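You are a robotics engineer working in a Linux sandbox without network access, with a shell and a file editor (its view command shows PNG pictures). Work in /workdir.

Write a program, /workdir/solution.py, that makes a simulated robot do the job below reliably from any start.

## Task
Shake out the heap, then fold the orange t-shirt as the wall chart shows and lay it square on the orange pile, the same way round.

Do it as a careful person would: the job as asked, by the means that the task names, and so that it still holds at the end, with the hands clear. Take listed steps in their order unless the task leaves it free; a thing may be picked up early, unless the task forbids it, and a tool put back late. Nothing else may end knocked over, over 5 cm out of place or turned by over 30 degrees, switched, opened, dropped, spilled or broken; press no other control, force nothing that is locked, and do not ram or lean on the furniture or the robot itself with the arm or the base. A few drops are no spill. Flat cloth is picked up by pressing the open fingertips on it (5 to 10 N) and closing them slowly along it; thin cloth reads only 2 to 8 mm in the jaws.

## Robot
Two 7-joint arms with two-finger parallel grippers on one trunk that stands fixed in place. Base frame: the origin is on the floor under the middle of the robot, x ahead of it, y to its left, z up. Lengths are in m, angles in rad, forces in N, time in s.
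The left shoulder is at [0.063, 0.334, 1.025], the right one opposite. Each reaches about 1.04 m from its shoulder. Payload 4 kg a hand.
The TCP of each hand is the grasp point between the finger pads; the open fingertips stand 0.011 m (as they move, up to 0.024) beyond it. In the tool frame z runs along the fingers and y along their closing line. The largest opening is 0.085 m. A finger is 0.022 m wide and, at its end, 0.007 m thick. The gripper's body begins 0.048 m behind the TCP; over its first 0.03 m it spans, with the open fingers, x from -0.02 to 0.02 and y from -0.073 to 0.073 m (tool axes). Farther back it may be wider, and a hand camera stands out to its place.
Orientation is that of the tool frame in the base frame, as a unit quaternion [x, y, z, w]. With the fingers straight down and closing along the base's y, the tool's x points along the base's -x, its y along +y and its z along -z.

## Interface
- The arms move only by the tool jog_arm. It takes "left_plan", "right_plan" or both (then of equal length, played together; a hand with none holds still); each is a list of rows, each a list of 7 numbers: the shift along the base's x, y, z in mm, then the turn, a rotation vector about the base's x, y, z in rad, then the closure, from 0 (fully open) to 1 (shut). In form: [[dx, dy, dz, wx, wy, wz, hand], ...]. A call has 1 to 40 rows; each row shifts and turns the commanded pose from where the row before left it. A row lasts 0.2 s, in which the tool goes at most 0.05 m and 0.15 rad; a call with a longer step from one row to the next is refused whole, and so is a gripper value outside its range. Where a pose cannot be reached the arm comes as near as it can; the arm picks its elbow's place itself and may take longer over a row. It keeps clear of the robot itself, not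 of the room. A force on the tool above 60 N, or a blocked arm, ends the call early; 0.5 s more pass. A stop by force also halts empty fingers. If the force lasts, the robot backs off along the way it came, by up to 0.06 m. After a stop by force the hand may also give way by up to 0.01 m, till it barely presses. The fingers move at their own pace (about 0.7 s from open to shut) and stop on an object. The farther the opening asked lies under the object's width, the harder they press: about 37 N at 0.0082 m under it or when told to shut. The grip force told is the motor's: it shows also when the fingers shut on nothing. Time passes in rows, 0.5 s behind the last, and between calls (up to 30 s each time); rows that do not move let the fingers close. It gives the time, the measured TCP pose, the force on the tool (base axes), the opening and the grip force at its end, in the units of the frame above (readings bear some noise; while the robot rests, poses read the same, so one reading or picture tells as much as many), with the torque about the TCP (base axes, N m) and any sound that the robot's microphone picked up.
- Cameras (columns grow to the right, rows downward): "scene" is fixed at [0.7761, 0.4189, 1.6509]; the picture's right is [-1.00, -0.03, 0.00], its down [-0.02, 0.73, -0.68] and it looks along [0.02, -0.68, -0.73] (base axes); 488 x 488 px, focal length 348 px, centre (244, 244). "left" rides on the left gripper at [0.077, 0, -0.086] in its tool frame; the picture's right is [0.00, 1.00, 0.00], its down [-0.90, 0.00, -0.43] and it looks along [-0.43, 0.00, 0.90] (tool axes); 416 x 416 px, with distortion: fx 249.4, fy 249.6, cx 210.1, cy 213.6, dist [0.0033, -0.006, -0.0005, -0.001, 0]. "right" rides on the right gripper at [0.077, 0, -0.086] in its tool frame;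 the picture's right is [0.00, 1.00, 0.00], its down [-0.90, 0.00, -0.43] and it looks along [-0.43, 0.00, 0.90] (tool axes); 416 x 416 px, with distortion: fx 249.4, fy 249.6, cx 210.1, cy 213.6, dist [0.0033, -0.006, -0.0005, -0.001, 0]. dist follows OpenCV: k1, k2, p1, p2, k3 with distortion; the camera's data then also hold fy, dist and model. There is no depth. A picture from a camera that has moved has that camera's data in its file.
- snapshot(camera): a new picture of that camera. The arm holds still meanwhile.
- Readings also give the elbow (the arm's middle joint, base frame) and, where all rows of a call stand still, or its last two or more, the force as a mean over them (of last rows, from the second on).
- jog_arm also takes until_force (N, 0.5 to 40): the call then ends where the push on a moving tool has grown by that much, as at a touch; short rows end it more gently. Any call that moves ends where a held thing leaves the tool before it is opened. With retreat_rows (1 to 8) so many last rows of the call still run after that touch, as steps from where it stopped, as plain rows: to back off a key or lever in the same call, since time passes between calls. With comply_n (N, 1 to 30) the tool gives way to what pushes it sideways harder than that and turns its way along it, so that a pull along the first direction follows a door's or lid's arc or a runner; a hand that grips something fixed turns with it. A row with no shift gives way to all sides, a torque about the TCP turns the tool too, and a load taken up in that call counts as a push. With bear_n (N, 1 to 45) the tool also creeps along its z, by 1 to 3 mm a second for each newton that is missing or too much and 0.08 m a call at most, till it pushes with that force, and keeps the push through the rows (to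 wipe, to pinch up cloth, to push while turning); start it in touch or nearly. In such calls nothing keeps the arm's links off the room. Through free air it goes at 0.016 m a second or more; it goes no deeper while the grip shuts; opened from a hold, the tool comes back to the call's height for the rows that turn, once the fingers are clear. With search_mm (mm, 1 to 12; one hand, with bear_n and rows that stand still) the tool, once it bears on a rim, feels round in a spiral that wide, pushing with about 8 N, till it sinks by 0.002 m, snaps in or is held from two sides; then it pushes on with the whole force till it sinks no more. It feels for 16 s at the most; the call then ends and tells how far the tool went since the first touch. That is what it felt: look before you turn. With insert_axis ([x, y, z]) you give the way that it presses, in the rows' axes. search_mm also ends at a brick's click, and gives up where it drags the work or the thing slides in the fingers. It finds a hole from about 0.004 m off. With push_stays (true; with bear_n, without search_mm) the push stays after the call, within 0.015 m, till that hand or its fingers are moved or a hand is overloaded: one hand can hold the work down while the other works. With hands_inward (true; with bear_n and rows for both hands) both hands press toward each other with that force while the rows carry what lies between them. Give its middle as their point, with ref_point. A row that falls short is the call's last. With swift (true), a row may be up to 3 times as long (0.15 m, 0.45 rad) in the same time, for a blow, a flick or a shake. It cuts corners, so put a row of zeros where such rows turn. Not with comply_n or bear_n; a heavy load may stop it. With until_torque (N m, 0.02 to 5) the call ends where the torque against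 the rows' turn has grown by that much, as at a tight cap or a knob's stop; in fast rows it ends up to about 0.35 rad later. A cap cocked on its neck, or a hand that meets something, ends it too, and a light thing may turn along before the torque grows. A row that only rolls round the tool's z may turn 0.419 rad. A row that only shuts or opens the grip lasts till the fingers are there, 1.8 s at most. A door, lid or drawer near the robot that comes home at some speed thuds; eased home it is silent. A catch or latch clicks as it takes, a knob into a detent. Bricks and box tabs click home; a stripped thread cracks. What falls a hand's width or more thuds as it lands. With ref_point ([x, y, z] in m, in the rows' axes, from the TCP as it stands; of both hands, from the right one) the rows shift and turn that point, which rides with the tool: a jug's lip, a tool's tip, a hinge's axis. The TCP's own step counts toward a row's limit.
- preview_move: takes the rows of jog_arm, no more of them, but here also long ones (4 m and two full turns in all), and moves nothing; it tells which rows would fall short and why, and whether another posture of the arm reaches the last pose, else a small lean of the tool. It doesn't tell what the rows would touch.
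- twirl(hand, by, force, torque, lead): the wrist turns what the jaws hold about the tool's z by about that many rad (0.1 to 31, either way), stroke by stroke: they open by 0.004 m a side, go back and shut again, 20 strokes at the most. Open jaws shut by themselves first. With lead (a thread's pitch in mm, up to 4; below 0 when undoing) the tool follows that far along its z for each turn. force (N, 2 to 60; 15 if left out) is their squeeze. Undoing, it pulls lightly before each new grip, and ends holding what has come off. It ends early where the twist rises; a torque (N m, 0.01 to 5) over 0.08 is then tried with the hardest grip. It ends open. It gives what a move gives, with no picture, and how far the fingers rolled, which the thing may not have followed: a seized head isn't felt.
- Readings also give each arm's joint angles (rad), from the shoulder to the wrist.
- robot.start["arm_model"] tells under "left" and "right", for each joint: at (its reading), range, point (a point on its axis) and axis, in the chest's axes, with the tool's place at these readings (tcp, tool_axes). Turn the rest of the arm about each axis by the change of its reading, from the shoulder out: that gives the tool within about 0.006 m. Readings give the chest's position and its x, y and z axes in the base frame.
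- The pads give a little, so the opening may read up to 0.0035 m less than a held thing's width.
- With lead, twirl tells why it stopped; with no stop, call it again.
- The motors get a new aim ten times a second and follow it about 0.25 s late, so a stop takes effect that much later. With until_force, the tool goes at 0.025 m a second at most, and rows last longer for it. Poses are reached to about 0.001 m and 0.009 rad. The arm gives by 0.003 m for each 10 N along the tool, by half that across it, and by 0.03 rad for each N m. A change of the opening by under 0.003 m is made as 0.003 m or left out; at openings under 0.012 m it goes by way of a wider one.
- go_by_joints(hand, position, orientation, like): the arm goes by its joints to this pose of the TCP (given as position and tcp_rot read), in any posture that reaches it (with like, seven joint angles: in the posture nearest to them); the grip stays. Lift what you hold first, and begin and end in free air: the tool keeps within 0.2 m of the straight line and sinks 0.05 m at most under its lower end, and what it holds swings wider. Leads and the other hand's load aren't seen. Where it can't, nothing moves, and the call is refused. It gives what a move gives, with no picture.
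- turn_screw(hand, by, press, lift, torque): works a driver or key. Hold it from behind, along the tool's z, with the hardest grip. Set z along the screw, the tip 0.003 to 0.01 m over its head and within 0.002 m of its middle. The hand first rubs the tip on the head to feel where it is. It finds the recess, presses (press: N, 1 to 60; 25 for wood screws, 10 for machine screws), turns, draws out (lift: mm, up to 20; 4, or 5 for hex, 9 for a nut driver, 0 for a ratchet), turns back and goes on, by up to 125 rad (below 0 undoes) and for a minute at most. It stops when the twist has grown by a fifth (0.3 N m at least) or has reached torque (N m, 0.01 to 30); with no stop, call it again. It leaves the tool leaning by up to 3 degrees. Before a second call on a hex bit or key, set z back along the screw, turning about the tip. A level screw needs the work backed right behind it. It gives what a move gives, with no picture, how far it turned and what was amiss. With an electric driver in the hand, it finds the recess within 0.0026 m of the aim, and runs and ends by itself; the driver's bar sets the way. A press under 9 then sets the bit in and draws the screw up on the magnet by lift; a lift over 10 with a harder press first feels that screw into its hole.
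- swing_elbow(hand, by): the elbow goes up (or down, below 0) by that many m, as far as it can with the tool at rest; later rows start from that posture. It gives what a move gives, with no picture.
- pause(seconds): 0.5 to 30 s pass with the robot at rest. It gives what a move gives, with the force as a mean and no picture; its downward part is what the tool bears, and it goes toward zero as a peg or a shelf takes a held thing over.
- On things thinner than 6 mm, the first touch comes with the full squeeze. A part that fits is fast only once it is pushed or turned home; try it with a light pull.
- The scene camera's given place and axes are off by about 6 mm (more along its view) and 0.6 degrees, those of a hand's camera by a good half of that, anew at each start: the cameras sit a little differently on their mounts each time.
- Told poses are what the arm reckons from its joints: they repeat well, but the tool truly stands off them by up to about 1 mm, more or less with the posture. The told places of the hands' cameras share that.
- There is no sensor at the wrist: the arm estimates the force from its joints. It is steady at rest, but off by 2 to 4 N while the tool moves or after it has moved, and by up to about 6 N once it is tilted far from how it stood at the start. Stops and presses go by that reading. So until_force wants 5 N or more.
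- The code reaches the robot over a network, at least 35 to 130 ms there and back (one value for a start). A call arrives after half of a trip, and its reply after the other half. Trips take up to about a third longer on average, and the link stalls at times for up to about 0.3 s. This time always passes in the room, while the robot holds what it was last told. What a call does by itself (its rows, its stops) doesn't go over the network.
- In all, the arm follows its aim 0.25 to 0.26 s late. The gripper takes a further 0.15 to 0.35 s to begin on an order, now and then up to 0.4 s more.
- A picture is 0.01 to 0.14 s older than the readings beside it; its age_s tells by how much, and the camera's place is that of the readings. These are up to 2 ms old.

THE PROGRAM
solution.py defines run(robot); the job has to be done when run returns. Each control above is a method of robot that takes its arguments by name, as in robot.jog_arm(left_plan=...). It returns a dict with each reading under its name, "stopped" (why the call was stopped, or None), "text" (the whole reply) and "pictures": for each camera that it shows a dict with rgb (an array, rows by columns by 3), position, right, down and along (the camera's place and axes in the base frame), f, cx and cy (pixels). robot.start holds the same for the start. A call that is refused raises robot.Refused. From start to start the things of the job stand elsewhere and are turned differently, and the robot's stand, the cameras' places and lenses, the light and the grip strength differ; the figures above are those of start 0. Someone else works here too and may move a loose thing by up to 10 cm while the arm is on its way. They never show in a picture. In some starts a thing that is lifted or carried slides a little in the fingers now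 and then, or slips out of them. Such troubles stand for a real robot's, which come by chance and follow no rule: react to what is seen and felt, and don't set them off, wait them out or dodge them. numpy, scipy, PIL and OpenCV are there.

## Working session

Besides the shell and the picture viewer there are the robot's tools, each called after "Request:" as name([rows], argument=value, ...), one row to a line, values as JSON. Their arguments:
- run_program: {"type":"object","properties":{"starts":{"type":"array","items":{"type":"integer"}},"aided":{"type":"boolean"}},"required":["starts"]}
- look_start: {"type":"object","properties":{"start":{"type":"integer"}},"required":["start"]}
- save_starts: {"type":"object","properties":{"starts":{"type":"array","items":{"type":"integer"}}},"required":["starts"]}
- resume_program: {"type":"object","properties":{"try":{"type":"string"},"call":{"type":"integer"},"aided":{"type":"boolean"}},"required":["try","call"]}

Start 0 reads:
clock: 0.0
left_position: [0.3754, -0.0242, 1.0203]
left_tcp_rot: [0.003, 1.0, 0.001, 0.001]
left_ft_force: [0.0, 0.0, 0.0]
left_ft_torque: [0.0, 0.0, 0.0]
left_grip_width: 0.0852
left_finger_force: 0.0
left_joint angles: [0.611, 0.445, -0.361, 1.401, 0.161, 1.325, 2.168]
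left_elbow: [0.21, 0.232, 1.4061]
right_position: [0.3308, -0.4862, 1.0737]
right_tcp_rot: [-0.001, 1.0, 0.0, 0.0]
right_ft_force: [0.0, 0.0, 0.0]
right_ft_torque: [0.0, 0.0, 0.0]
right_grip_width: 0.0852
right_finger_force: 0.0
right_joint angles: [-0.452, 0.009, 0.077, 1.761, 0.0, 1.372, -2.613]
right_elbow: [0.0611, -0.3369, 1.446]
chest position: [0.0, -0.0001, 1.0248]
chest axes: [[1.0, 0.0, 0.0], [0.0, 1.0, 0.0], [0.0, 0.0, 1.0]]
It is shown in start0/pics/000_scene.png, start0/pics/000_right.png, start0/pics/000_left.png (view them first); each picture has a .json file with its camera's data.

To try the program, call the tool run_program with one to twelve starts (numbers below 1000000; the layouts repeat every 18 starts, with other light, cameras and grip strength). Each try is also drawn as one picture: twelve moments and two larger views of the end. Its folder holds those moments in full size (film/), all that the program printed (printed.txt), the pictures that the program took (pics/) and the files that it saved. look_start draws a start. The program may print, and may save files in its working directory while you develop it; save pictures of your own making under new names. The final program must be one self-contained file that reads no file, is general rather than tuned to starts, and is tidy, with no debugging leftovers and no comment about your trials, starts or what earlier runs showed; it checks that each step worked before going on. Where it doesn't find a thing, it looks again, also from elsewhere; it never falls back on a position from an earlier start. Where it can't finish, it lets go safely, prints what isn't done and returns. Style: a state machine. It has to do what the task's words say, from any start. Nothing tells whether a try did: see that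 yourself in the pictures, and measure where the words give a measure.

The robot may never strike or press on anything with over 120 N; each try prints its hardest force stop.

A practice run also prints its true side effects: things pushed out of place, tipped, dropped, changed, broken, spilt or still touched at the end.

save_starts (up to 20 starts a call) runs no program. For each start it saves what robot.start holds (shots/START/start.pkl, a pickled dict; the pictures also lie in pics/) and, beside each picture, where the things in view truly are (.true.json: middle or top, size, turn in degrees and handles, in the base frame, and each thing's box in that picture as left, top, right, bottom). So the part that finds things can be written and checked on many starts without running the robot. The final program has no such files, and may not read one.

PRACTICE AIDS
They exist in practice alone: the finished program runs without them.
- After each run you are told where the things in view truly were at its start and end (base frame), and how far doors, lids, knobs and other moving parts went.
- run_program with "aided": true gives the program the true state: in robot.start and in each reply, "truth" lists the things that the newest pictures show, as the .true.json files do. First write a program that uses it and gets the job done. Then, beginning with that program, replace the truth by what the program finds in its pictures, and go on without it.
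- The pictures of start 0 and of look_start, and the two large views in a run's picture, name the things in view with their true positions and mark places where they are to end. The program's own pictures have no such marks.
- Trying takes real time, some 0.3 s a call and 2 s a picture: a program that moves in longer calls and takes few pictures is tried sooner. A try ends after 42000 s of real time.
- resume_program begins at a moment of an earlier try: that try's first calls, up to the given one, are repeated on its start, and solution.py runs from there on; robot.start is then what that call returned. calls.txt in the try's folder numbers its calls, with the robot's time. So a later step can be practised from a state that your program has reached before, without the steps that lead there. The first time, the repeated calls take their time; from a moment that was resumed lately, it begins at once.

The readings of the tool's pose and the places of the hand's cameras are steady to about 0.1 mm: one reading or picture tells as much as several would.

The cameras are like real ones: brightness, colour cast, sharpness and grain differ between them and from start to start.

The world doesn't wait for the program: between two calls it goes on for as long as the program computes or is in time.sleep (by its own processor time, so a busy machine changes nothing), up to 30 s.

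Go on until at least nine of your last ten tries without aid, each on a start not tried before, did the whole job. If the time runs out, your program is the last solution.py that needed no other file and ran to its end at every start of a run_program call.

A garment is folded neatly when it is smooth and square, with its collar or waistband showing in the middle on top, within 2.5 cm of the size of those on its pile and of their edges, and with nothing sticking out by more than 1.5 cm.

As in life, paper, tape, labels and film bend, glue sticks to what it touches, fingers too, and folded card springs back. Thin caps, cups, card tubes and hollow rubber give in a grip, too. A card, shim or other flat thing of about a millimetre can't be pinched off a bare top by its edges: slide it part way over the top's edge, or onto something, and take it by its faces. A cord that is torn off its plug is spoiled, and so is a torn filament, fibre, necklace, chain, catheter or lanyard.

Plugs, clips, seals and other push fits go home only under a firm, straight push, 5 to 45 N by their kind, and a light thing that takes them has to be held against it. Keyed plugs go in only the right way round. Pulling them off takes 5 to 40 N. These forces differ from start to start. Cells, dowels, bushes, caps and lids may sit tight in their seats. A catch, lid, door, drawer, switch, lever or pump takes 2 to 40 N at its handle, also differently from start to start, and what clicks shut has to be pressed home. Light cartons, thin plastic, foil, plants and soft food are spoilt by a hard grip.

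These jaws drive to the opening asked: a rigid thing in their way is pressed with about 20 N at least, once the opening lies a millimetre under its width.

```bash
cd /workdir; ls -laR . | head -50; cat start0/pics/*.json; nproc; free -g; python3 -c "import numpy, scipy, cv2, PIL; print(numpy.__version__, scipy.__version__, cv2.__version__, PIL.__version__)"; python3 --version; pip list 2>/dev/null
```

```text
.:
total 16
drwxr-xr-x  4 agent agent 4096 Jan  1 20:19 .
drwxr-xr-x 22 root  root  4096 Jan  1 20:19 ..
drwxr-xr-x  2 agent agent 4096 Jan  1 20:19 pics
drwxr-xr-x  3 agent agent 4096 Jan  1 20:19 start0

./pics:
total 8
drwxr-xr-x 2 agent agent 4096 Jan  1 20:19 .
drwxr-xr-x 4 agent agent 4096 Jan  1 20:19 ..

./start0:
total 12
drwxr-xr-x 3 agent agent 4096 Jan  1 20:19 .
drwxr-xr-x 4 agent agent 4096 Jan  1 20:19 ..
drwxr-xr-x 2 agent agent 4096 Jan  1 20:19 pics

./start0/pics:
total 808
drwxr-xr-x 2 agent agent   4096 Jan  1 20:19 .
drwxr-xr-x 3 agent agent   4096 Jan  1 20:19 ..
-rw-r--r-- 1 agent agent    274 Jan  1  1970 000_left.json
-rw-r--r-- 1 agent agent 199881 Jan  1  1970 000_left.png
-rw-r--r-- 1 agent agent    273 Jan  1  1970 000_right.json
-rw-r--r-- 1 agent agent 222663 Jan  1  1970 000_right.png
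-rw-r--r-- 1 agent agent    198 Jan  1  1970 000_scene.json
-rw-r--r-- 1 agent agent 377879 Jan  1  1970 000_scene.png
{"position": [0.2985, -0.0241, 1.1061], "right": [0.0046, 1.0, 0.0021], "down": [0.9024, -0.005, 0.4309], "along": [0.4309, -0.0002, -0.9024], "f": 249.4, "cx": 210.1, "cy": 213.6, "fy": 249.6, "dist": [0.0033, -0.006, -0.0005, -0.001, 0], "model": "radial", "age_s": 0.028}{"position": [0.2542, -0.4848, 1.1594], "right": [-0.002, 1.0, -0.001], "down": [0.9033, 0.0022, 0.4289], "along": [0.4289, 0.0001, -0.9033], "f": 249.4, "cx": 210.1, "cy": 213.6, "fy": 249.6, "dist": [0.0033, -0.006, -0.0005, -0.001, 0], "model": "radial", "age_s": 0.052}{"position": [0.7761, 0.4189, 1.6509], "right": [-0.9995, -0.0316, 0.0], "down": [-0.0231, 0.7307, -0.6823], "along": [0.0215, -0.682, -0.7311], "f": 347.9, "cx": 244.0, "cy": 244.0, "age_s": 0.069}2
               total        used        free      shared  buff/cache   available
Mem:               3           0           3           0           0           3
Swap:              0           0           0
2.3.5 1.16.1 4.12.0 12.3.0
Python 3.13.15
```

View /workdir/start0/pics/000_scene.png

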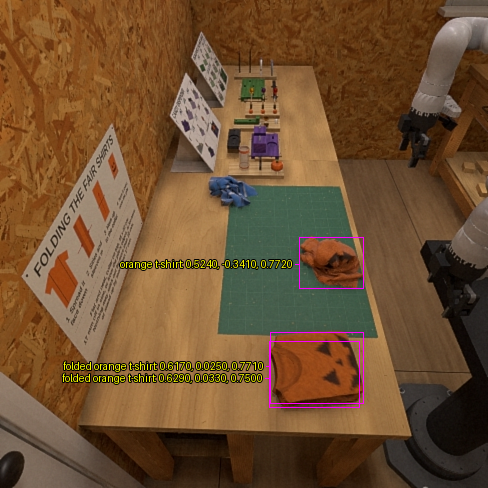

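View /workdir/start0/pics/000_left.png

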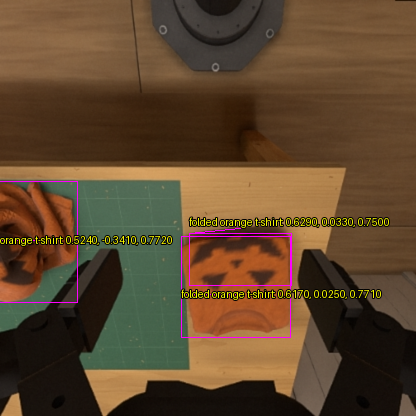

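View /workdir/start0/pics/000_right.png

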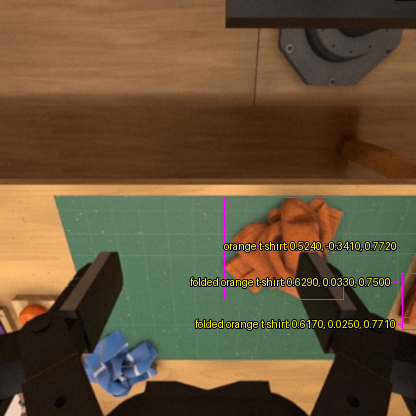

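Request:
save_starts(starts=[0,1,2,3,4,5,6,7,8,9,10,11,12,13,14,15,16,17])

```text
shots/0: start.pkl, pics/000_scene.true.json, pics/000_right.true.json, pics/000_left.true.json
shots/1: start.pkl, pics/000_scene.true.json, pics/000_right.true.json, pics/000_left.true.json
shots/2: start.pkl, pics/000_scene.true.json, pics/000_right.true.json, pics/000_left.true.json
shots/3: start.pkl, pics/000_scene.true.json, pics/000_right.true.json, pics/000_left.true.json
shots/4: start.pkl, pics/000_scene.true.json, pics/000_right.true.json, pics/000_left.true.json
shots/5: start.pkl, pics/000_scene.true.json, pics/000_right.true.json, pics/000_left.true.json
shots/6: start.pkl, pics/000_scene.true.json, pics/000_right.true.json, pics/000_left.true.json
shots/7: start.pkl, pics/000_scene.true.json, pics/000_right.true.json, pics/000_left.true.json
shots/8: start.pkl, pics/000_scene.true.json, pics/000_right.true.json, pics/000_left.true.json
shots/9: start.pkl, pics/000_scene.true.json, pics/000_right.true.json, pics/000_left.true.json
shots/10: start.pkl, pics/000_scene.true.json, pics/000_right.true.json, pics/000_left.true.json
shots/11: start.pkl, pics/000_scene.true.json, pics/000_right.true.json, pics/000_left.true.json
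shots/12: start.pkl, pics/000_scene.true.json, pics/000_right.true.json, pics/000_left.true.json
shots/13: start.pkl, pics/000_scene.true.json, pics/000_right.true.json, pics/000_left.true.json
shots/14: start.pkl, pics/000_scene.true.json, pics/000_right.true.json, pics/000_left.true.json
shots/15: start.pkl, pics/000_scene.true.json, pics/000_right.true.json, pics/000_left.true.json
shots/16: start.pkl, pics/000_scene.true.json, pics/000_right.true.json, pics/000_left.true.json
shots/17: start.pkl, pics/000_scene.true.json, pics/000_right.true.json, pics/000_left.true.json
```

```bash
cd /workdir; ls -R shots | head -30; cat shots/0/pics/*.true.json; python3 -c "
import pickle
d=pickle.load(open('shots/0/start.pkl','rb'))
for k,v in d.items():
    if k=='pictures':
        for c,p in v.items(): print(c,{a:(b if a!='rgb' else b.shape) for a,b in p.items()})
    else: print(k,v)
"
```

```text
shots:
0
1
10
11
12
13
14
15
16
17
2
3
4
5
6
7
8
9

shots/0:
pics
start.pkl

shots/0/pics:
000_left.json
000_left.png
000_left.true.json
000_right.json
000_right.png
{"time_s": 0.0, "things": [{"name": "orange t-shirt", "centre": [0.524, -0.341, 0.772], "corners": [[0.423, -0.29, 0.744], [0.572, -0.458, 0.748], [0.622, -0.385, 0.742], [0.453, -0.241, 0.744]], "top_z": 0.851, "own_corners": [[0.445, -0.345, 0.741], [0.517, -0.336, 0.741], [0.573, -0.439, 0.741], [0.469, -0.264, 0.741]], "lies_open": 0.21, "neck": [0.608, -0.363, 0.745], "box": [-5, 181, 77, 302]}, {"name": "folded orange t-shirt", "centre": [0.617, 0.025, 0.771], "size": [0.189, 0.229, 0.021], "yaw": -84.0, "tilt": 0, "foot_top_z": [0.761, 0.782], "box": [181, 236, 290, 337]}, {"name": "folded orange t-shirt", "centre": [0.629, 0.033, 0.75], "size": [0.189, 0.229, 0.021], "yaw": -87.0, "tilt": 0, "foot_top_z": [0.738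, 0.762], "box": [189, 233, 291, 285]}]}{"time_s": 0.0, "things": [{"name": "orange t-shirt", "centre": [0.524, -0.341, 0.772], "corners": [[0.423, -0.29, 0.744], [0.572, -0.458, 0.748], [0.622, -0.385, 0.742], [0.453, -0.241, 0.744]], "top_z": 0.851, "own_corners": [[0.445, -0.345, 0.741], [0.517, -0.336, 0.741], [0.573, -0.439, 0.741], [0.469, -0.264, 0.741]], "lies_open": 0.21, "neck": [0.608, -0.363, 0.745], "box": [224, 197, 343, 299]}, {"name": "folded orange t-shirt", "centre": [0.617, 0.025, 0.771], "size": [0.189, 0.229, 0.021], "yaw": -84.0, "tilt": 0, "foot_top_z": [0.761, 0.782], "box": [402, 273, 424, 329]}, {"name": "folded orange t-shirt", "centre": [0.629, 0.033, 0.75], "size": [0.189, 0.229, 0.021], "yaw": -87.0, "tilt": 0, "foot_top_z": [0.738, 0.762], "box": [397, 253, 424, 317]}]}{"time_s": 0.0, "things": [{"name": "orange t-shirt", "centre": [0.524, -0.341, 0.772], "corners": [[0.423, -0.29, 0.744], [0.572, -0.458, 0.748], [0.622, -0.385, 0.742], [0.453, -0.241, 0.744]], "top_z": 0.851, "own_corners": [[0.445, -0.345, 0.741], [0.517, -0.336, 0.741], [0.573, -0.439, 0.741], [0.469, -0.264, 0.741]], "lies_open": 0.21, "neck": [0.608, -0.363, 0.745], "box": [299, 237, 363, 288]}, {"name": "folded orange t-shirt", "centre": [0.617, 0.025, 0.771], "size": [0.189, 0.229, 0.021], "yaw": -84.0, "tilt": 0, "foot_top_z": [0.761, 0.782], "box": [270, 332, 363, 403]}, {"name": "folded orange t-shirt", "centre": [0.629, 0.033, 0.75], "size": [0.189, 0.229, 0.021], "yaw": -87.0, "tilt": 0, "foot_top_z": [0.738, 0.762], "box": [269, 341, 359, 407]}]}stopped None
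text clock: 0.0
left_position: [0.3754, -0.0242, 1.0203]
left_tcp_rot: [0.003, 1.0, 0.001, 0.001]
left_ft_force: [0.0, 0.0, 0.0]
left_ft_torque: [0.0, 0.0, 0.0]
left_grip_width: 0.0852
left_finger_force: 0.0
left_joint angles: [0.611, 0.445, -0.361, 1.401, 0.161, 1.325, 2.168]
left_elbow: [0.21, 0.232, 1.4061]
right_position: [0.3308, -0.4862, 1.0737]
right_tcp_rot: [-0.001, 1.0, 0.0, 0.0]
right_ft_force: [0.0, 0.0, 0.0]
right_ft_torque: [0.0, 0.0, 0.0]
right_grip_width: 0.0852
right_finger_force: 0.0
right_joint angles: [-0.452, 0.009, 0.077, 1.761, 0.0, 1.372, -2.613]
right_elbow: [0.0611, -0.3369, 1.446]
chest position: [0.0, -0.0001, 1.0248]
chest axes: [[1.0, 0.0, 0.0], [0.0, 1.0, 0.0], [0.0, 0.0, 1.0]]
clock 0.0
left_position [0.3754, -0.0242, 1.0203]
left_tcp_rot [0.003, 1.0, 0.001, 0.001]
left_ft_force [0.0, 0.0, 0.0]
left_ft_torque [0.0, 0.0, 0.0]
left_grip_width 0.0852
left_finger_force 0.0
left_joint angles [0.611, 0.445, -0.361, 1.401, 0.161, 1.325, 2.168]
left_elbow [0.21, 0.232, 1.4061]
right_position [0.3308, -0.4862, 1.0737]
right_tcp_rot [-0.001, 1.0, 0.0, 0.0]
right_ft_force [0.0, 0.0, 0.0]
right_ft_torque [0.0, 0.0, 0.0]
right_grip_width 0.0852
right_finger_force 0.0
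right_joint angles [-0.452, 0.009, 0.077, 1.761, 0.0, 1.372, -2.613]
right_elbow [0.0611, -0.3369, 1.446]
chest position [0.0, -0.0001, 1.0248]
chest axes [[1.0, 0.0, 0.0], [0.0, 1.0, 0.0], [0.0, 0.0, 1.0]]
scene {'position': array([0.7761, 0.4189, 1.6509]), 'right': array([-0.9995, -0.0316,  0.    ]), 'down': array([-0.0231,  0.7307, -0.6823]), 'along': array([ 0.0215, -0.682 , -0.7311]), 'f': 347.9, 'cx': 244.0, 'cy': 244.0, 'age_s': 0.069, 'rgb': (488, 488, 3)}
right {'position': array([ 0.2542, -0.4848,  1.1594]), 'right': array([-0.002,  1.   , -0.001]), 'down': array([0.9033, 0.0022, 0.4289]), 'along': array([ 4.289e-01,  1.000e-04, -9.033e-01]), 'f': 249.4, 'cx': 210.1, 'cy': 213.6, 'fy': 249.6, 'dist': array([ 0.0033, -0.006 , -0.0005, -0.001 ,  0.    ]), 'model': 'radial', 'age_s': 0.052, 'rgb': (416, 416, 3)}
left {'position': array([ 0.2985, -0.0241,  1.1061]), 'right': array([0.0046, 1.    , 0.0021]), 'down': array([ 0.9024, -0.005 ,  0.4309]), 'along': array([ 4.309e-01, -2.000e-04, -9.024e-01]), 'f': 249.4, 'cx': 210.1, 'cy': 213.6, 'fy': 249.6, 'dist': array([ 0.0033, -0.006 , -0.0005, -0.001 ,  0.    ]), 'model': 'radial', 'age_s': 0.028, 'rgb': (416, 416, 3)}
arm_model {'left': {'at': [0.61069, 0.44471, -0.36198, 1.40115, 0.16127, 1.32505, 2.16718], 'range': [[-3.05433, 3.05433], [-2.19911, 2.19911], [-3.05433, 3.05433], [0.03491, 2.53073], [-3.05433, 3.05433], [-2.04204, 2.04204], [-3.05433, 3.05433]], 'point': [[0.06, 0.33, -0.1284], [0.0631, 0.3344, 0.0], [0.1409, 0.2877, 0.1899], [0.2099, 0.2321, 0.3808], [0.3176, 0.0606, 0.3309], [0.3748, -0.0247, 0.3051], [0.375, -0.0244, 0.1376]], 'axis': [[0.0, 0.0, -1.0], [0.5735, 0.8192, 0.0], [0.3524, -0.2467, 0.9028], [0.7982, 0.5828, -0.1523], [0.541, -0.8048, -0.244], [0.8304, 0.5572, 0.0034], [0.0023, 0.0026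, -1.0]], 'slides': [False, False, False, False, False, False, False], 'tcp': [0.3753, -0.024, -0.0044], 'tool_axes': [[-1.0, 0.0053, -0.0023], [0.0053, 1.0, 0.0026], [0.0023, 0.0026, -1.0]]}, 'right': {'at': [-0.45169, 0.0082, 0.07592, 1.76191, -0.00017, 1.37113, -2.61223], 'range': [[-3.05433, 3.05433], [-2.19911, 2.19911], [-3.05433, 3.05433], [0.03491, 2.53073], [-3.05433, 3.05433], [-2.04204, 2.04204], [-3.05433, 3.05433]], 'point': [[0.06, -0.33, -0.1284], [0.0577, -0.3348, 0.0], [0.0564, -0.3413, 0.2104], [0.0612, -0.3366, 0.4207], [0.2409, -0.434, 0.3795], [0.3307, -0.4861, 0.3585], [0.3308, -0.4861, 0.1911]], 'axis': [[0.0, 0.0, 1.0], [0.4365, 0.8997, 0.0], [-0.0074, 0.0036, -1.0], [0.5036, 0.864, -0.0006], [-0.8468, 0.4937, 0.1979], [0.5036, 0.864, -0.0005], [-0.0002, 0.0007, 1.0]], 'slides': [False, False, False, False, False, False, False], 'tcp': [0.3308, -0.4862, 0.049], 'tool_axes': [[-1.0, -0.0016, -0.0002], [-0.0016, 1.0, -0.0007], [0.0002, -0.0007, -1.0]]}}
```

```bash
cd /workdir; mkdir -p tmp; cat > tools_mont.py <<'E'
import pickle, numpy as np, cv2, json
from PIL import Image
ims=[]
for s in range(18):
    d=pickle.load(open(f'shots/{s}/start.pkl','rb'))
    im=d['pictures']['scene']['rgb'].copy()
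    print(s, im.shape, np.round(d['pictures']['scene']['position'],2), np.round(d['pictures']['scene']['along'],2), d['pictures']['scene']['f'], d['left_position'], d['right_position'], d['chest position'])
    t=json.load(open(f'shots/{s}/pics/000_scene.true.json'))
    for th in t['things']:
        print('    ',{k:v for k,v in th.items() if k in('name','centre','size','yaw','lies_open','foot_top_z','top_z')})
    im=cv2.resize(im,(488,488))
    cv2.putText(im,str(s),(5,25),0,0.8,(255,255,255),2)
    ims.append(im)
for k in range(2):
    M=np.vstack([np.hstack(ims[k*9+i*3:k*9+i*3+3]) for i in range(3)])
    Image.fromarray(M).save(f'tmp/m{k}.png')
E
python3 tools_mont.py
```

```text
0 (488, 488, 3) [0.78 0.42 1.65] [ 0.02 -0.68 -0.73] 347.9 [0.3754, -0.0242, 1.0203] [0.3308, -0.4862, 1.0737] [0.0, -0.0001, 1.0248]
     {'name': 'orange t-shirt', 'centre': [0.524, -0.341, 0.772], 'top_z': 0.851, 'lies_open': 0.21}
     {'name': 'folded orange t-shirt', 'centre': [0.617, 0.025, 0.771], 'size': [0.189, 0.229, 0.021], 'yaw': -84.0, 'foot_top_z': [0.761, 0.782]}
     {'name': 'folded orange t-shirt', 'centre': [0.629, 0.033, 0.75], 'size': [0.189, 0.229, 0.021], 'yaw': -87.0, 'foot_top_z': [0.738, 0.762]}
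1 (488, 488, 3) [0.32 0.39 1.53] [ 0.44 -0.71 -0.55] 348.9 [0.3749, -0.0406, 1.0469] [0.4847, -0.5771, 1.0128] [-0.0, -0.0002, 1.0248]
     {'name': 'orange t-shirt', 'centre': [0.521, -0.337, 0.775], 'top_z': 0.857, 'lies_open': 0.18}
     {'name': 'pumpkin lid', 'centre': [0.686, -0.865, 0.777], 'size': [0.055, 0.055, 0.051], 'yaw': -90.0, 'foot_top_z': [0.752, 0.803]}
     {'name': 'folded orange t-shirt', 'centre': [0.701, 0.025, 0.771], 'size': [0.189, 0.229, 0.021], 'yaw': -87.0, 'foot_top_z': [0.761, 0.782]}
2 (488, 488, 3) [ 0.4  -1.07  1.41] [ 0.32  0.82 -0.47] 365.0 [0.5422, -0.0431, 1.0726] [0.3995, -0.5069, 1.1123] [-0.0001, 0.0001, 1.0248]
     {'name': 'orange t-shirt', 'centre': [0.524, -0.341, 0.772], 'top_z': 0.851, 'lies_open': 0.21}
     {'name': 'folded orange t-shirt', 'centre': [0.581, -0.001, 0.771], 'size': [0.189, 0.229, 0.021], 'yaw': -86.0, 'foot_top_z': [0.761, 0.782]}
     {'name': 'folded orange t-shirt', 'centre': [0.593, 0.005, 0.75], 'size': [0.189, 0.229, 0.021], 'yaw': -89.0, 'foot_top_z': [0.738, 0.762]}
3 (488, 488, 3) [ 0.36 -0.84  1.63] [ 0.39  0.63 -0.67] 380.4 [0.3745, -0.0375, 1.0239] [0.4125, -0.4724, 1.1147] [0.0, -0.0001, 1.0248]
     {'name': 'orange t-shirt', 'centre': [0.521, -0.337, 0.775], 'top_z': 0.857, 'lies_open': 0.18}
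     {'name': 'folded orange t-shirt', 'centre': [0.607, -0.037, 0.771], 'size': [0.189, 0.229, 0.021], 'yaw': -89.0, 'foot_top_z': [0.761, 0.782]}
     {'name': 'folded orange t-shirt', 'centre': [0.617, -0.033, 0.75], 'size': [0.189, 0.229, 0.021], 'yaw': -92.0, 'foot_top_z': [0.738, 0.762]}
4 (488, 488, 3) [ 0.56 -1.1   1.97] [ 0.24  0.62 -0.74] 670.4 [0.4547, -0.069, 1.0244] [0.3244, -0.4923, 1.081] [0.0002, 0.0, 1.0248]
     {'name': 'orange t-shirt', 'centre': [0.518, -0.359, 0.772], 'top_z': 0.851, 'lies_open': 0.2}
     {'name': 'folded orange t-shirt', 'centre': [0.695, -0.03, 0.771], 'size': [0.189, 0.229, 0.021], 'yaw': -64.0, 'foot_top_z': [0.761, 0.782]}
     {'name': 'folded orange t-shirt', 'centre': [0.702, -0.025, 0.75], 'size': [0.189, 0.229, 0.021], 'yaw': -66.0, 'foot_top_z': [0.738, 0.762]}
5 (488, 488, 3) [0.75 0.35 1.72] [ 0.05 -0.62 -0.78] 345.2 [0.374, -0.0417, 1.0533] [0.4341, -0.4524, 1.104] [0.0001, 0.0, 1.0248]
     {'name': 'orange t-shirt', 'centre': [0.521, -0.363, 0.775], 'top_z': 0.857, 'lies_open': 0.18}
     {'name': 'folded orange t-shirt', 'centre': [0.659, -0.035, 0.771], 'size': [0.189, 0.229, 0.021], 'yaw': -66.0, 'foot_top_z': [0.761, 0.782]}
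     {'name': 'folded orange t-shirt', 'centre': [0.667, -0.028, 0.75], 'size': [0.189, 0.229, 0.021], 'yaw': -69.0, 'foot_top_z': [0.738, 0.762]}
6 (488, 488, 3) [ 0.04 -1.25  1.64] [ 0.51  0.71 -0.49] 610.0 [0.4559, -0.0609, 1.1131] [0.4333, -0.6041, 1.0734] [0.0001, -0.0001, 1.0247]
     {'name': 'orange t-shirt', 'centre': [0.524, -0.341, 0.772], 'top_z': 0.851, 'lies_open': 0.21}
     {'name': 'folded orange t-shirt', 'centre': [0.61, -0.014, 0.771], 'size': [0.189, 0.229, 0.021], 'yaw': -74.0, 'foot_top_z': [0.761, 0.782]}
     {'name': 'folded orange t-shirt', 'centre': [0.619, -0.002, 0.75], 'size': [0.189, 0.229, 0.021], 'yaw': -77.0, 'foot_top_z': [0.738, 0.762]}
7 (488, 488, 3) [0.67 0.29 1.75] [ 0.12 -0.59 -0.8 ] 332.9 [0.543, -0.0185, 1.0853] [0.4774, -0.582, 1.0144] [0.0001, -0.0001, 1.0249]
     {'name': 'orange t-shirt', 'centre': [0.518, -0.359, 0.772], 'top_z': 0.851, 'lies_open': 0.2}
     {'name': 'folded orange t-shirt', 'centre': [0.615, -0.007, 0.771], 'size': [0.189, 0.229, 0.021], 'yaw': -101.0, 'foot_top_z': [0.761, 0.782]}
     {'name': 'folded orange t-shirt', 'centre': [0.625, -0.009, 0.75], 'size': [0.189, 0.229, 0.021], 'yaw': -103.0, 'foot_top_z': [0.738, 0.762]}
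     {'name': 'pumpkin lid', 'centre': [0.686, -0.865, 0.777], 'size': [0.055, 0.055, 0.051], 'yaw': -90.0, 'foot_top_z': [0.752, 0.803]}
8 (488, 488, 3) [ 0.57 -0.96  1.65] [ 0.17  0.72 -0.68] 351.5 [0.3757, -0.0242, 1.0291] [0.488, -0.5433, 1.0612] [-0.0001, -0.0001, 1.0248]
     {'name': 'orange t-shirt', 'centre': [0.521, -0.363, 0.775], 'top_z': 0.857, 'lies_open': 0.18}
     {'name': 'folded orange t-shirt', 'centre': [0.632, -0.044, 0.771], 'size': [0.189, 0.229, 0.021], 'yaw': -101.0, 'foot_top_z': [0.761, 0.782]}
     {'name': 'folded orange t-shirt', 'centre': [0.642, -0.046, 0.75], 'size': [0.189, 0.229, 0.021], 'yaw': -104.0, 'foot_top_z': [0.738, 0.762]}
9 (488, 488, 3) [-0.05 -1.15  1.66] [ 0.57  0.64 -0.51] 655.5 [0.4538, -0.0696, 1.0605] [0.4266, -0.5814, 1.0611] [0.0001, -0.0002, 1.0249]
     {'name': 'orange t-shirt', 'centre': [0.518, -0.359, 0.772], 'top_z': 0.851, 'lies_open': 0.2}
     {'name': 'folded orange t-shirt', 'centre': [0.631, -0.025, 0.771], 'size': [0.189, 0.229, 0.021], 'yaw': -107.0, 'foot_top_z': [0.761, 0.782]}
     {'name': 'folded orange t-shirt', 'centre': [0.641, -0.024, 0.75], 'size': [0.189, 0.229, 0.021], 'yaw': -110.0, 'foot_top_z': [0.738, 0.762]}
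10 (488, 488, 3) [0.21 0.38 1.99] [ 0.42 -0.51 -0.75] 507.2 [0.5427, -0.0283, 1.0616] [0.3741, -0.493, 1.0141] [0.0, 0.0, 1.0248]
     {'name': 'orange t-shirt', 'centre': [0.521, -0.363, 0.775], 'top_z': 0.857, 'lies_open': 0.18}
     {'name': 'folded orange t-shirt', 'centre': [0.628, -0.032, 0.771], 'size': [0.189, 0.229, 0.021], 'yaw': -110.0, 'foot_top_z': [0.761, 0.782]}
     {'name': 'folded orange t-shirt', 'centre': [0.637, -0.029, 0.75], 'size': [0.189, 0.229, 0.021], 'yaw': -112.0, 'foot_top_z': [0.738, 0.762]}
11 (488, 488, 3) [ 0.62 -1.03  1.63] [ 0.12  0.76 -0.64] 363.9 [0.376, -0.0149, 1.0308] [0.4509, -0.6024, 1.0298] [-0.0, 0.0001, 1.0248]
     {'name': 'orange t-shirt', 'centre': [0.524, -0.341, 0.772], 'top_z': 0.851, 'lies_open': 0.21}
     {'name': 'folded orange t-shirt', 'centre': [0.681, -0.016, 0.771], 'size': [0.189, 0.229, 0.021], 'yaw': -100.0, 'foot_top_z': [0.761, 0.782]}
     {'name': 'folded orange t-shirt', 'centre': [0.691, -0.019, 0.75], 'size': [0.189, 0.229, 0.021], 'yaw': -103.0, 'foot_top_z': [0.738, 0.762]}
     {'name': 'pumpkin lid', 'centre': [0.686, -0.865, 0.777], 'size': [0.055, 0.055, 0.051], 'yaw': -90.0, 'foot_top_z': [0.752, 0.803]}
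12 (488, 488, 3) [ 0.48 -1.    1.53] [ 0.26  0.77 -0.58] 350.3 [0.3735, -0.0394, 1.0591] [0.4527, -0.4835, 1.1121] [-0.0, -0.0001, 1.025]
     {'name': 'orange t-shirt', 'centre': [0.524, -0.341, 0.772], 'top_z': 0.851, 'lies_open': 0.21}
     {'name': 'folded orange t-shirt', 'centre': [0.666, -0.019, 0.771], 'size': [0.189, 0.229, 0.021], 'yaw': -73.0, 'foot_top_z': [0.761, 0.782]}
     {'name': 'folded orange t-shirt', 'centre': [0.675, -0.007, 0.75], 'size': [0.189, 0.229, 0.021], 'yaw': -76.0, 'foot_top_z': [0.738, 0.762]}
13 (488, 488, 3) [-0.08  0.59  2.21] [ 0.5  -0.52 -0.69] 670.4 [0.5364, -0.0863, 1.0112] [0.4327, -0.4865, 1.1068] [-0.0, 0.0001, 1.0247]
     {'name': 'orange t-shirt', 'centre': [0.521, -0.337, 0.775], 'top_z': 0.857, 'lies_open': 0.18}
     {'name': 'folded orange t-shirt', 'centre': [0.66, -0.031, 0.771], 'size': [0.189, 0.229, 0.021], 'yaw': -115.0, 'foot_top_z': [0.761, 0.782]}
     {'name': 'folded orange t-shirt', 'centre': [0.669, -0.026, 0.75], 'size': [0.189, 0.229, 0.021], 'yaw': -117.0, 'foot_top_z': [0.738, 0.762]}
14 (488, 488, 3) [ 0.63 -1.09  1.49] [ 0.11  0.84 -0.53] 344.1 [0.3743, -0.04, 1.0339] [0.4537, -0.512, 1.0791] [0.0001, -0.0002, 1.0247]
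     {'name': 'orange t-shirt', 'centre': [0.521, -0.363, 0.775], 'top_z': 0.857, 'lies_open': 0.18}
     {'name': 'folded orange t-shirt', 'centre': [0.688, 0.003, 0.771], 'size': [0.189, 0.229, 0.021], 'yaw': -108.0, 'foot_top_z': [0.761, 0.782]}
     {'name': 'folded orange t-shirt', 'centre': [0.698, 0.005, 0.75], 'size': [0.189, 0.229, 0.021], 'yaw': -110.0, 'foot_top_z': [0.738, 0.762]}
15 (488, 488, 3) [0.52 0.41 1.63] [ 0.26 -0.72 -0.64] 337.7 [0.4554, -0.065, 1.1125] [0.3582, -0.4762, 1.0193] [0.0, -0.0001, 1.0247]
     {'name': 'orange t-shirt', 'centre': [0.518, -0.359, 0.772], 'top_z': 0.851, 'lies_open': 0.2}
     {'name': 'folded orange t-shirt', 'centre': [0.642, -0.053, 0.771], 'size': [0.189, 0.229, 0.021], 'yaw': -86.0, 'foot_top_z': [0.761, 0.782]}
     {'name': 'folded orange t-shirt', 'centre': [0.655, -0.047, 0.75], 'size': [0.189, 0.229, 0.021], 'yaw': -88.0, 'foot_top_z': [0.738, 0.762]}
16 (488, 488, 3) [0.67 0.49 1.53] [ 0.13 -0.79 -0.6 ] 332.1 [0.5421, -0.0336, 1.0836] [0.4553, -0.6131, 1.0115] [-0.0, 0.0001, 1.0249]
     {'name': 'orange t-shirt', 'centre': [0.524, -0.341, 0.772], 'top_z': 0.851, 'lies_open': 0.21}
     {'name': 'folded orange t-shirt', 'centre': [0.623, -0.04, 0.771], 'size': [0.189, 0.229, 0.021], 'yaw': -66.0, 'foot_top_z': [0.761, 0.782]}
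     {'name': 'folded orange t-shirt', 'centre': [0.631, -0.034, 0.75], 'size': [0.189, 0.229, 0.021], 'yaw': -69.0, 'foot_top_z': [0.738, 0.762]}
     {'name': 'pumpkin lid', 'centre': [0.686, -0.865, 0.777], 'size': [0.055, 0.055, 0.051], 'yaw': -90.0, 'foot_top_z': [0.752, 0.803]}
17 (488, 488, 3) [ 0.57 -1.14  1.97] [ 0.13  0.67 -0.73] 501.6 [0.4513, -0.0861, 1.1047] [0.4514, -0.5428, 1.0713] [0.0001, 0.0002, 1.0248]
     {'name': 'orange t-shirt', 'centre': [0.521, -0.337, 0.775], 'top_z': 0.857, 'lies_open': 0.18}
     {'name': 'folded orange t-shirt', 'centre': [0.614, -0.041, 0.771], 'size': [0.189, 0.229, 0.021], 'yaw': -102.0, 'foot_top_z': [0.761, 0.782]}
     {'name': 'folded orange t-shirt', 'centre': [0.623, -0.042, 0.75], 'size': [0.189, 0.229, 0.021], 'yaw': -105.0, 'foot_top_z': [0.738, 0.762]}
```

View /workdir/tmp/m0.png

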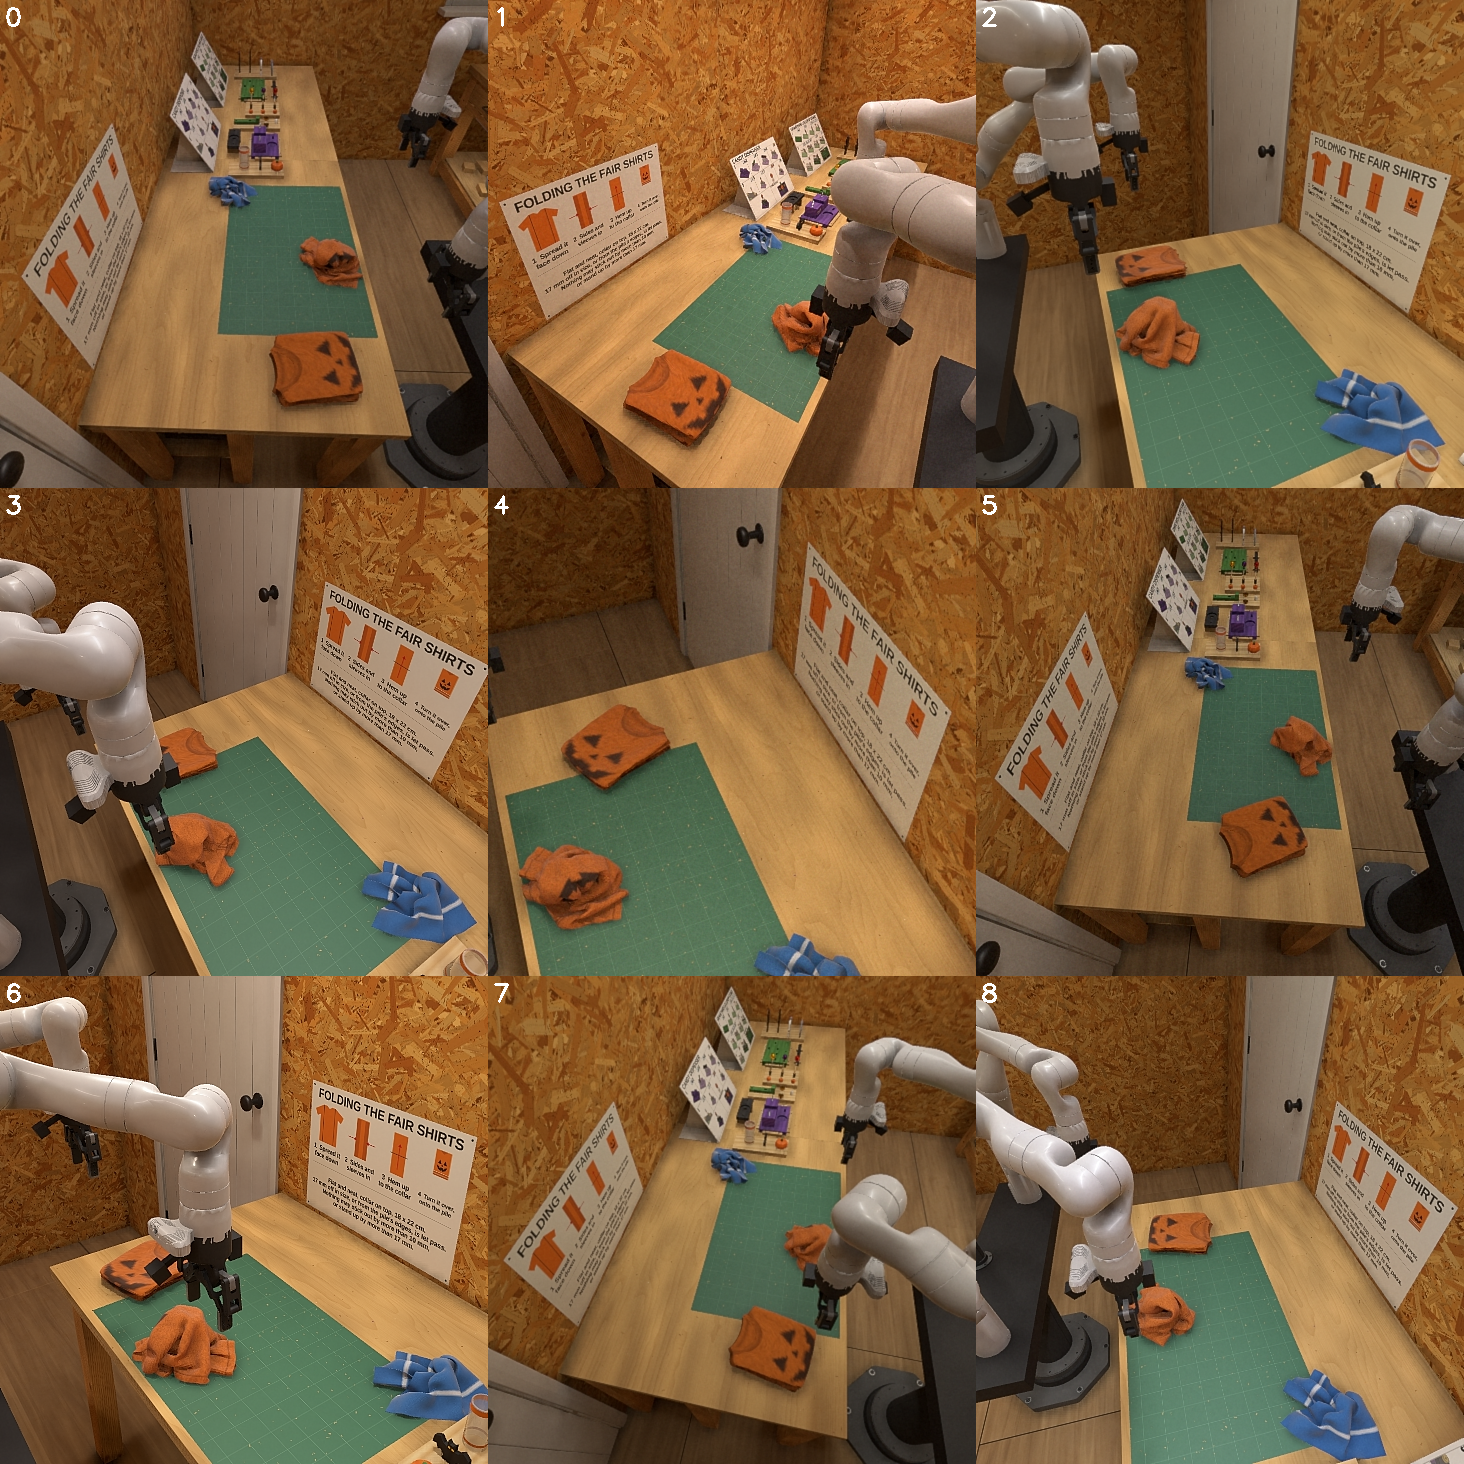

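View /workdir/tmp/m1.png

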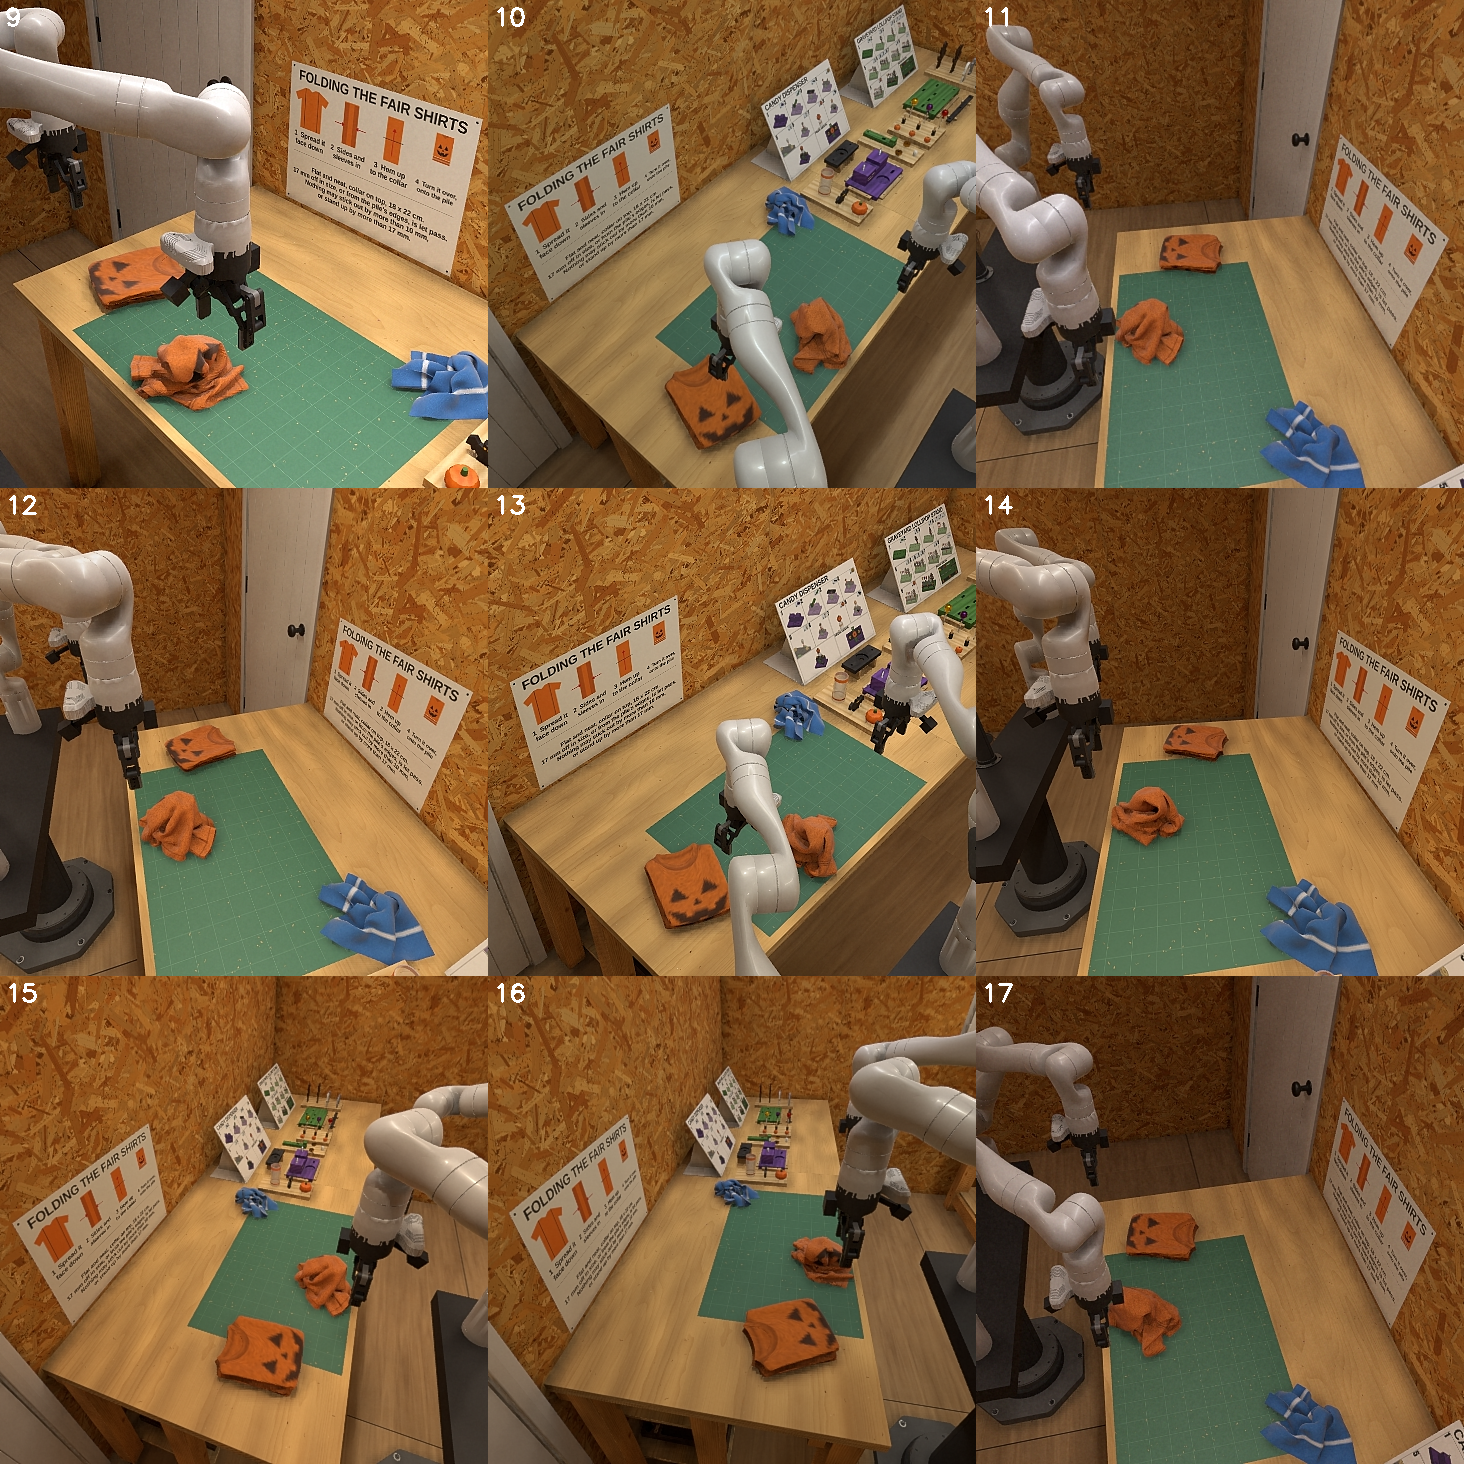

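```bash
cd /workdir; python3 -c "
import pickle,cv2,numpy as np
from PIL import Image
d=pickle.load(open('shots/9/start.pkl','rb'))
im=d['pictures']['scene']['rgb']
src=np.float32([[292,61],[482,119],[452,280],[286,195]])
dst=np.float32([[0,0],[1200,0],[1200,850],[0,850]])
Image.fromarray(cv2.warpPerspective(im,cv2.getPerspectiveTransform(src,dst),(1200,850),flags=cv2.INTER_CUBIC)).save('tmp/chart.png')
"; for s in 0 1 4 5; do python3 -c "
import json
t=json.load(open('shots/$s/pics/000_scene.true.json'))
print(t['things'][0])"; done
```

```text
{'name': 'orange t-shirt', 'centre': [0.524, -0.341, 0.772], 'corners': [[0.423, -0.29, 0.744], [0.572, -0.458, 0.748], [0.622, -0.385, 0.742], [0.453, -0.241, 0.744]], 'top_z': 0.851, 'own_corners': [[0.445, -0.345, 0.741], [0.517, -0.336, 0.741], [0.573, -0.439, 0.741], [0.469, -0.264, 0.741]], 'lies_open': 0.21, 'neck': [0.608, -0.363, 0.745], 'box': [299, 237, 363, 288]}
{'name': 'orange t-shirt', 'centre': [0.521, -0.337, 0.775], 'corners': [[0.417, -0.328, 0.747], [0.527, -0.457, 0.751], [0.627, -0.366, 0.742], [0.522, -0.244, 0.747]], 'top_z': 0.857, 'own_corners': [[0.528, -0.293, 0.741], [0.548, -0.343, 0.742], [0.531, -0.453, 0.741], [0.463, -0.297, 0.741]], 'lies_open': 0.18, 'neck': [0.52, -0.367, 0.796], 'box': [284, 301, 342, 357]}
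{'name': 'orange t-shirt', 'centre': [0.518, -0.359, 0.772], 'corners': [[0.42, -0.315, 0.742], [0.589, -0.458, 0.744], [0.619, -0.41, 0.744], [0.471, -0.242, 0.748]], 'top_z': 0.851, 'own_corners': [[0.597, -0.354, 0.741], [0.525, -0.363, 0.741], [0.469, -0.261, 0.741], [0.573, -0.436, 0.741]], 'lies_open': 0.2, 'neck': [0.434, -0.337, 0.745], 'box': [31, 357, 141, 441]}
{'name': 'orange t-shirt', 'centre': [0.521, -0.363, 0.775], 'corners': [[0.415, -0.334, 0.742], [0.52, -0.456, 0.747], [0.625, -0.372, 0.747], [0.515, -0.243, 0.751]], 'top_z': 0.857, 'own_corners': [[0.514, -0.407, 0.741], [0.494, -0.357, 0.742], [0.512, -0.247, 0.741], [0.579, -0.402, 0.741]], 'lies_open': 0.18, 'neck': [0.522, -0.333, 0.797], 'box': [294, 228, 356, 288]}
```

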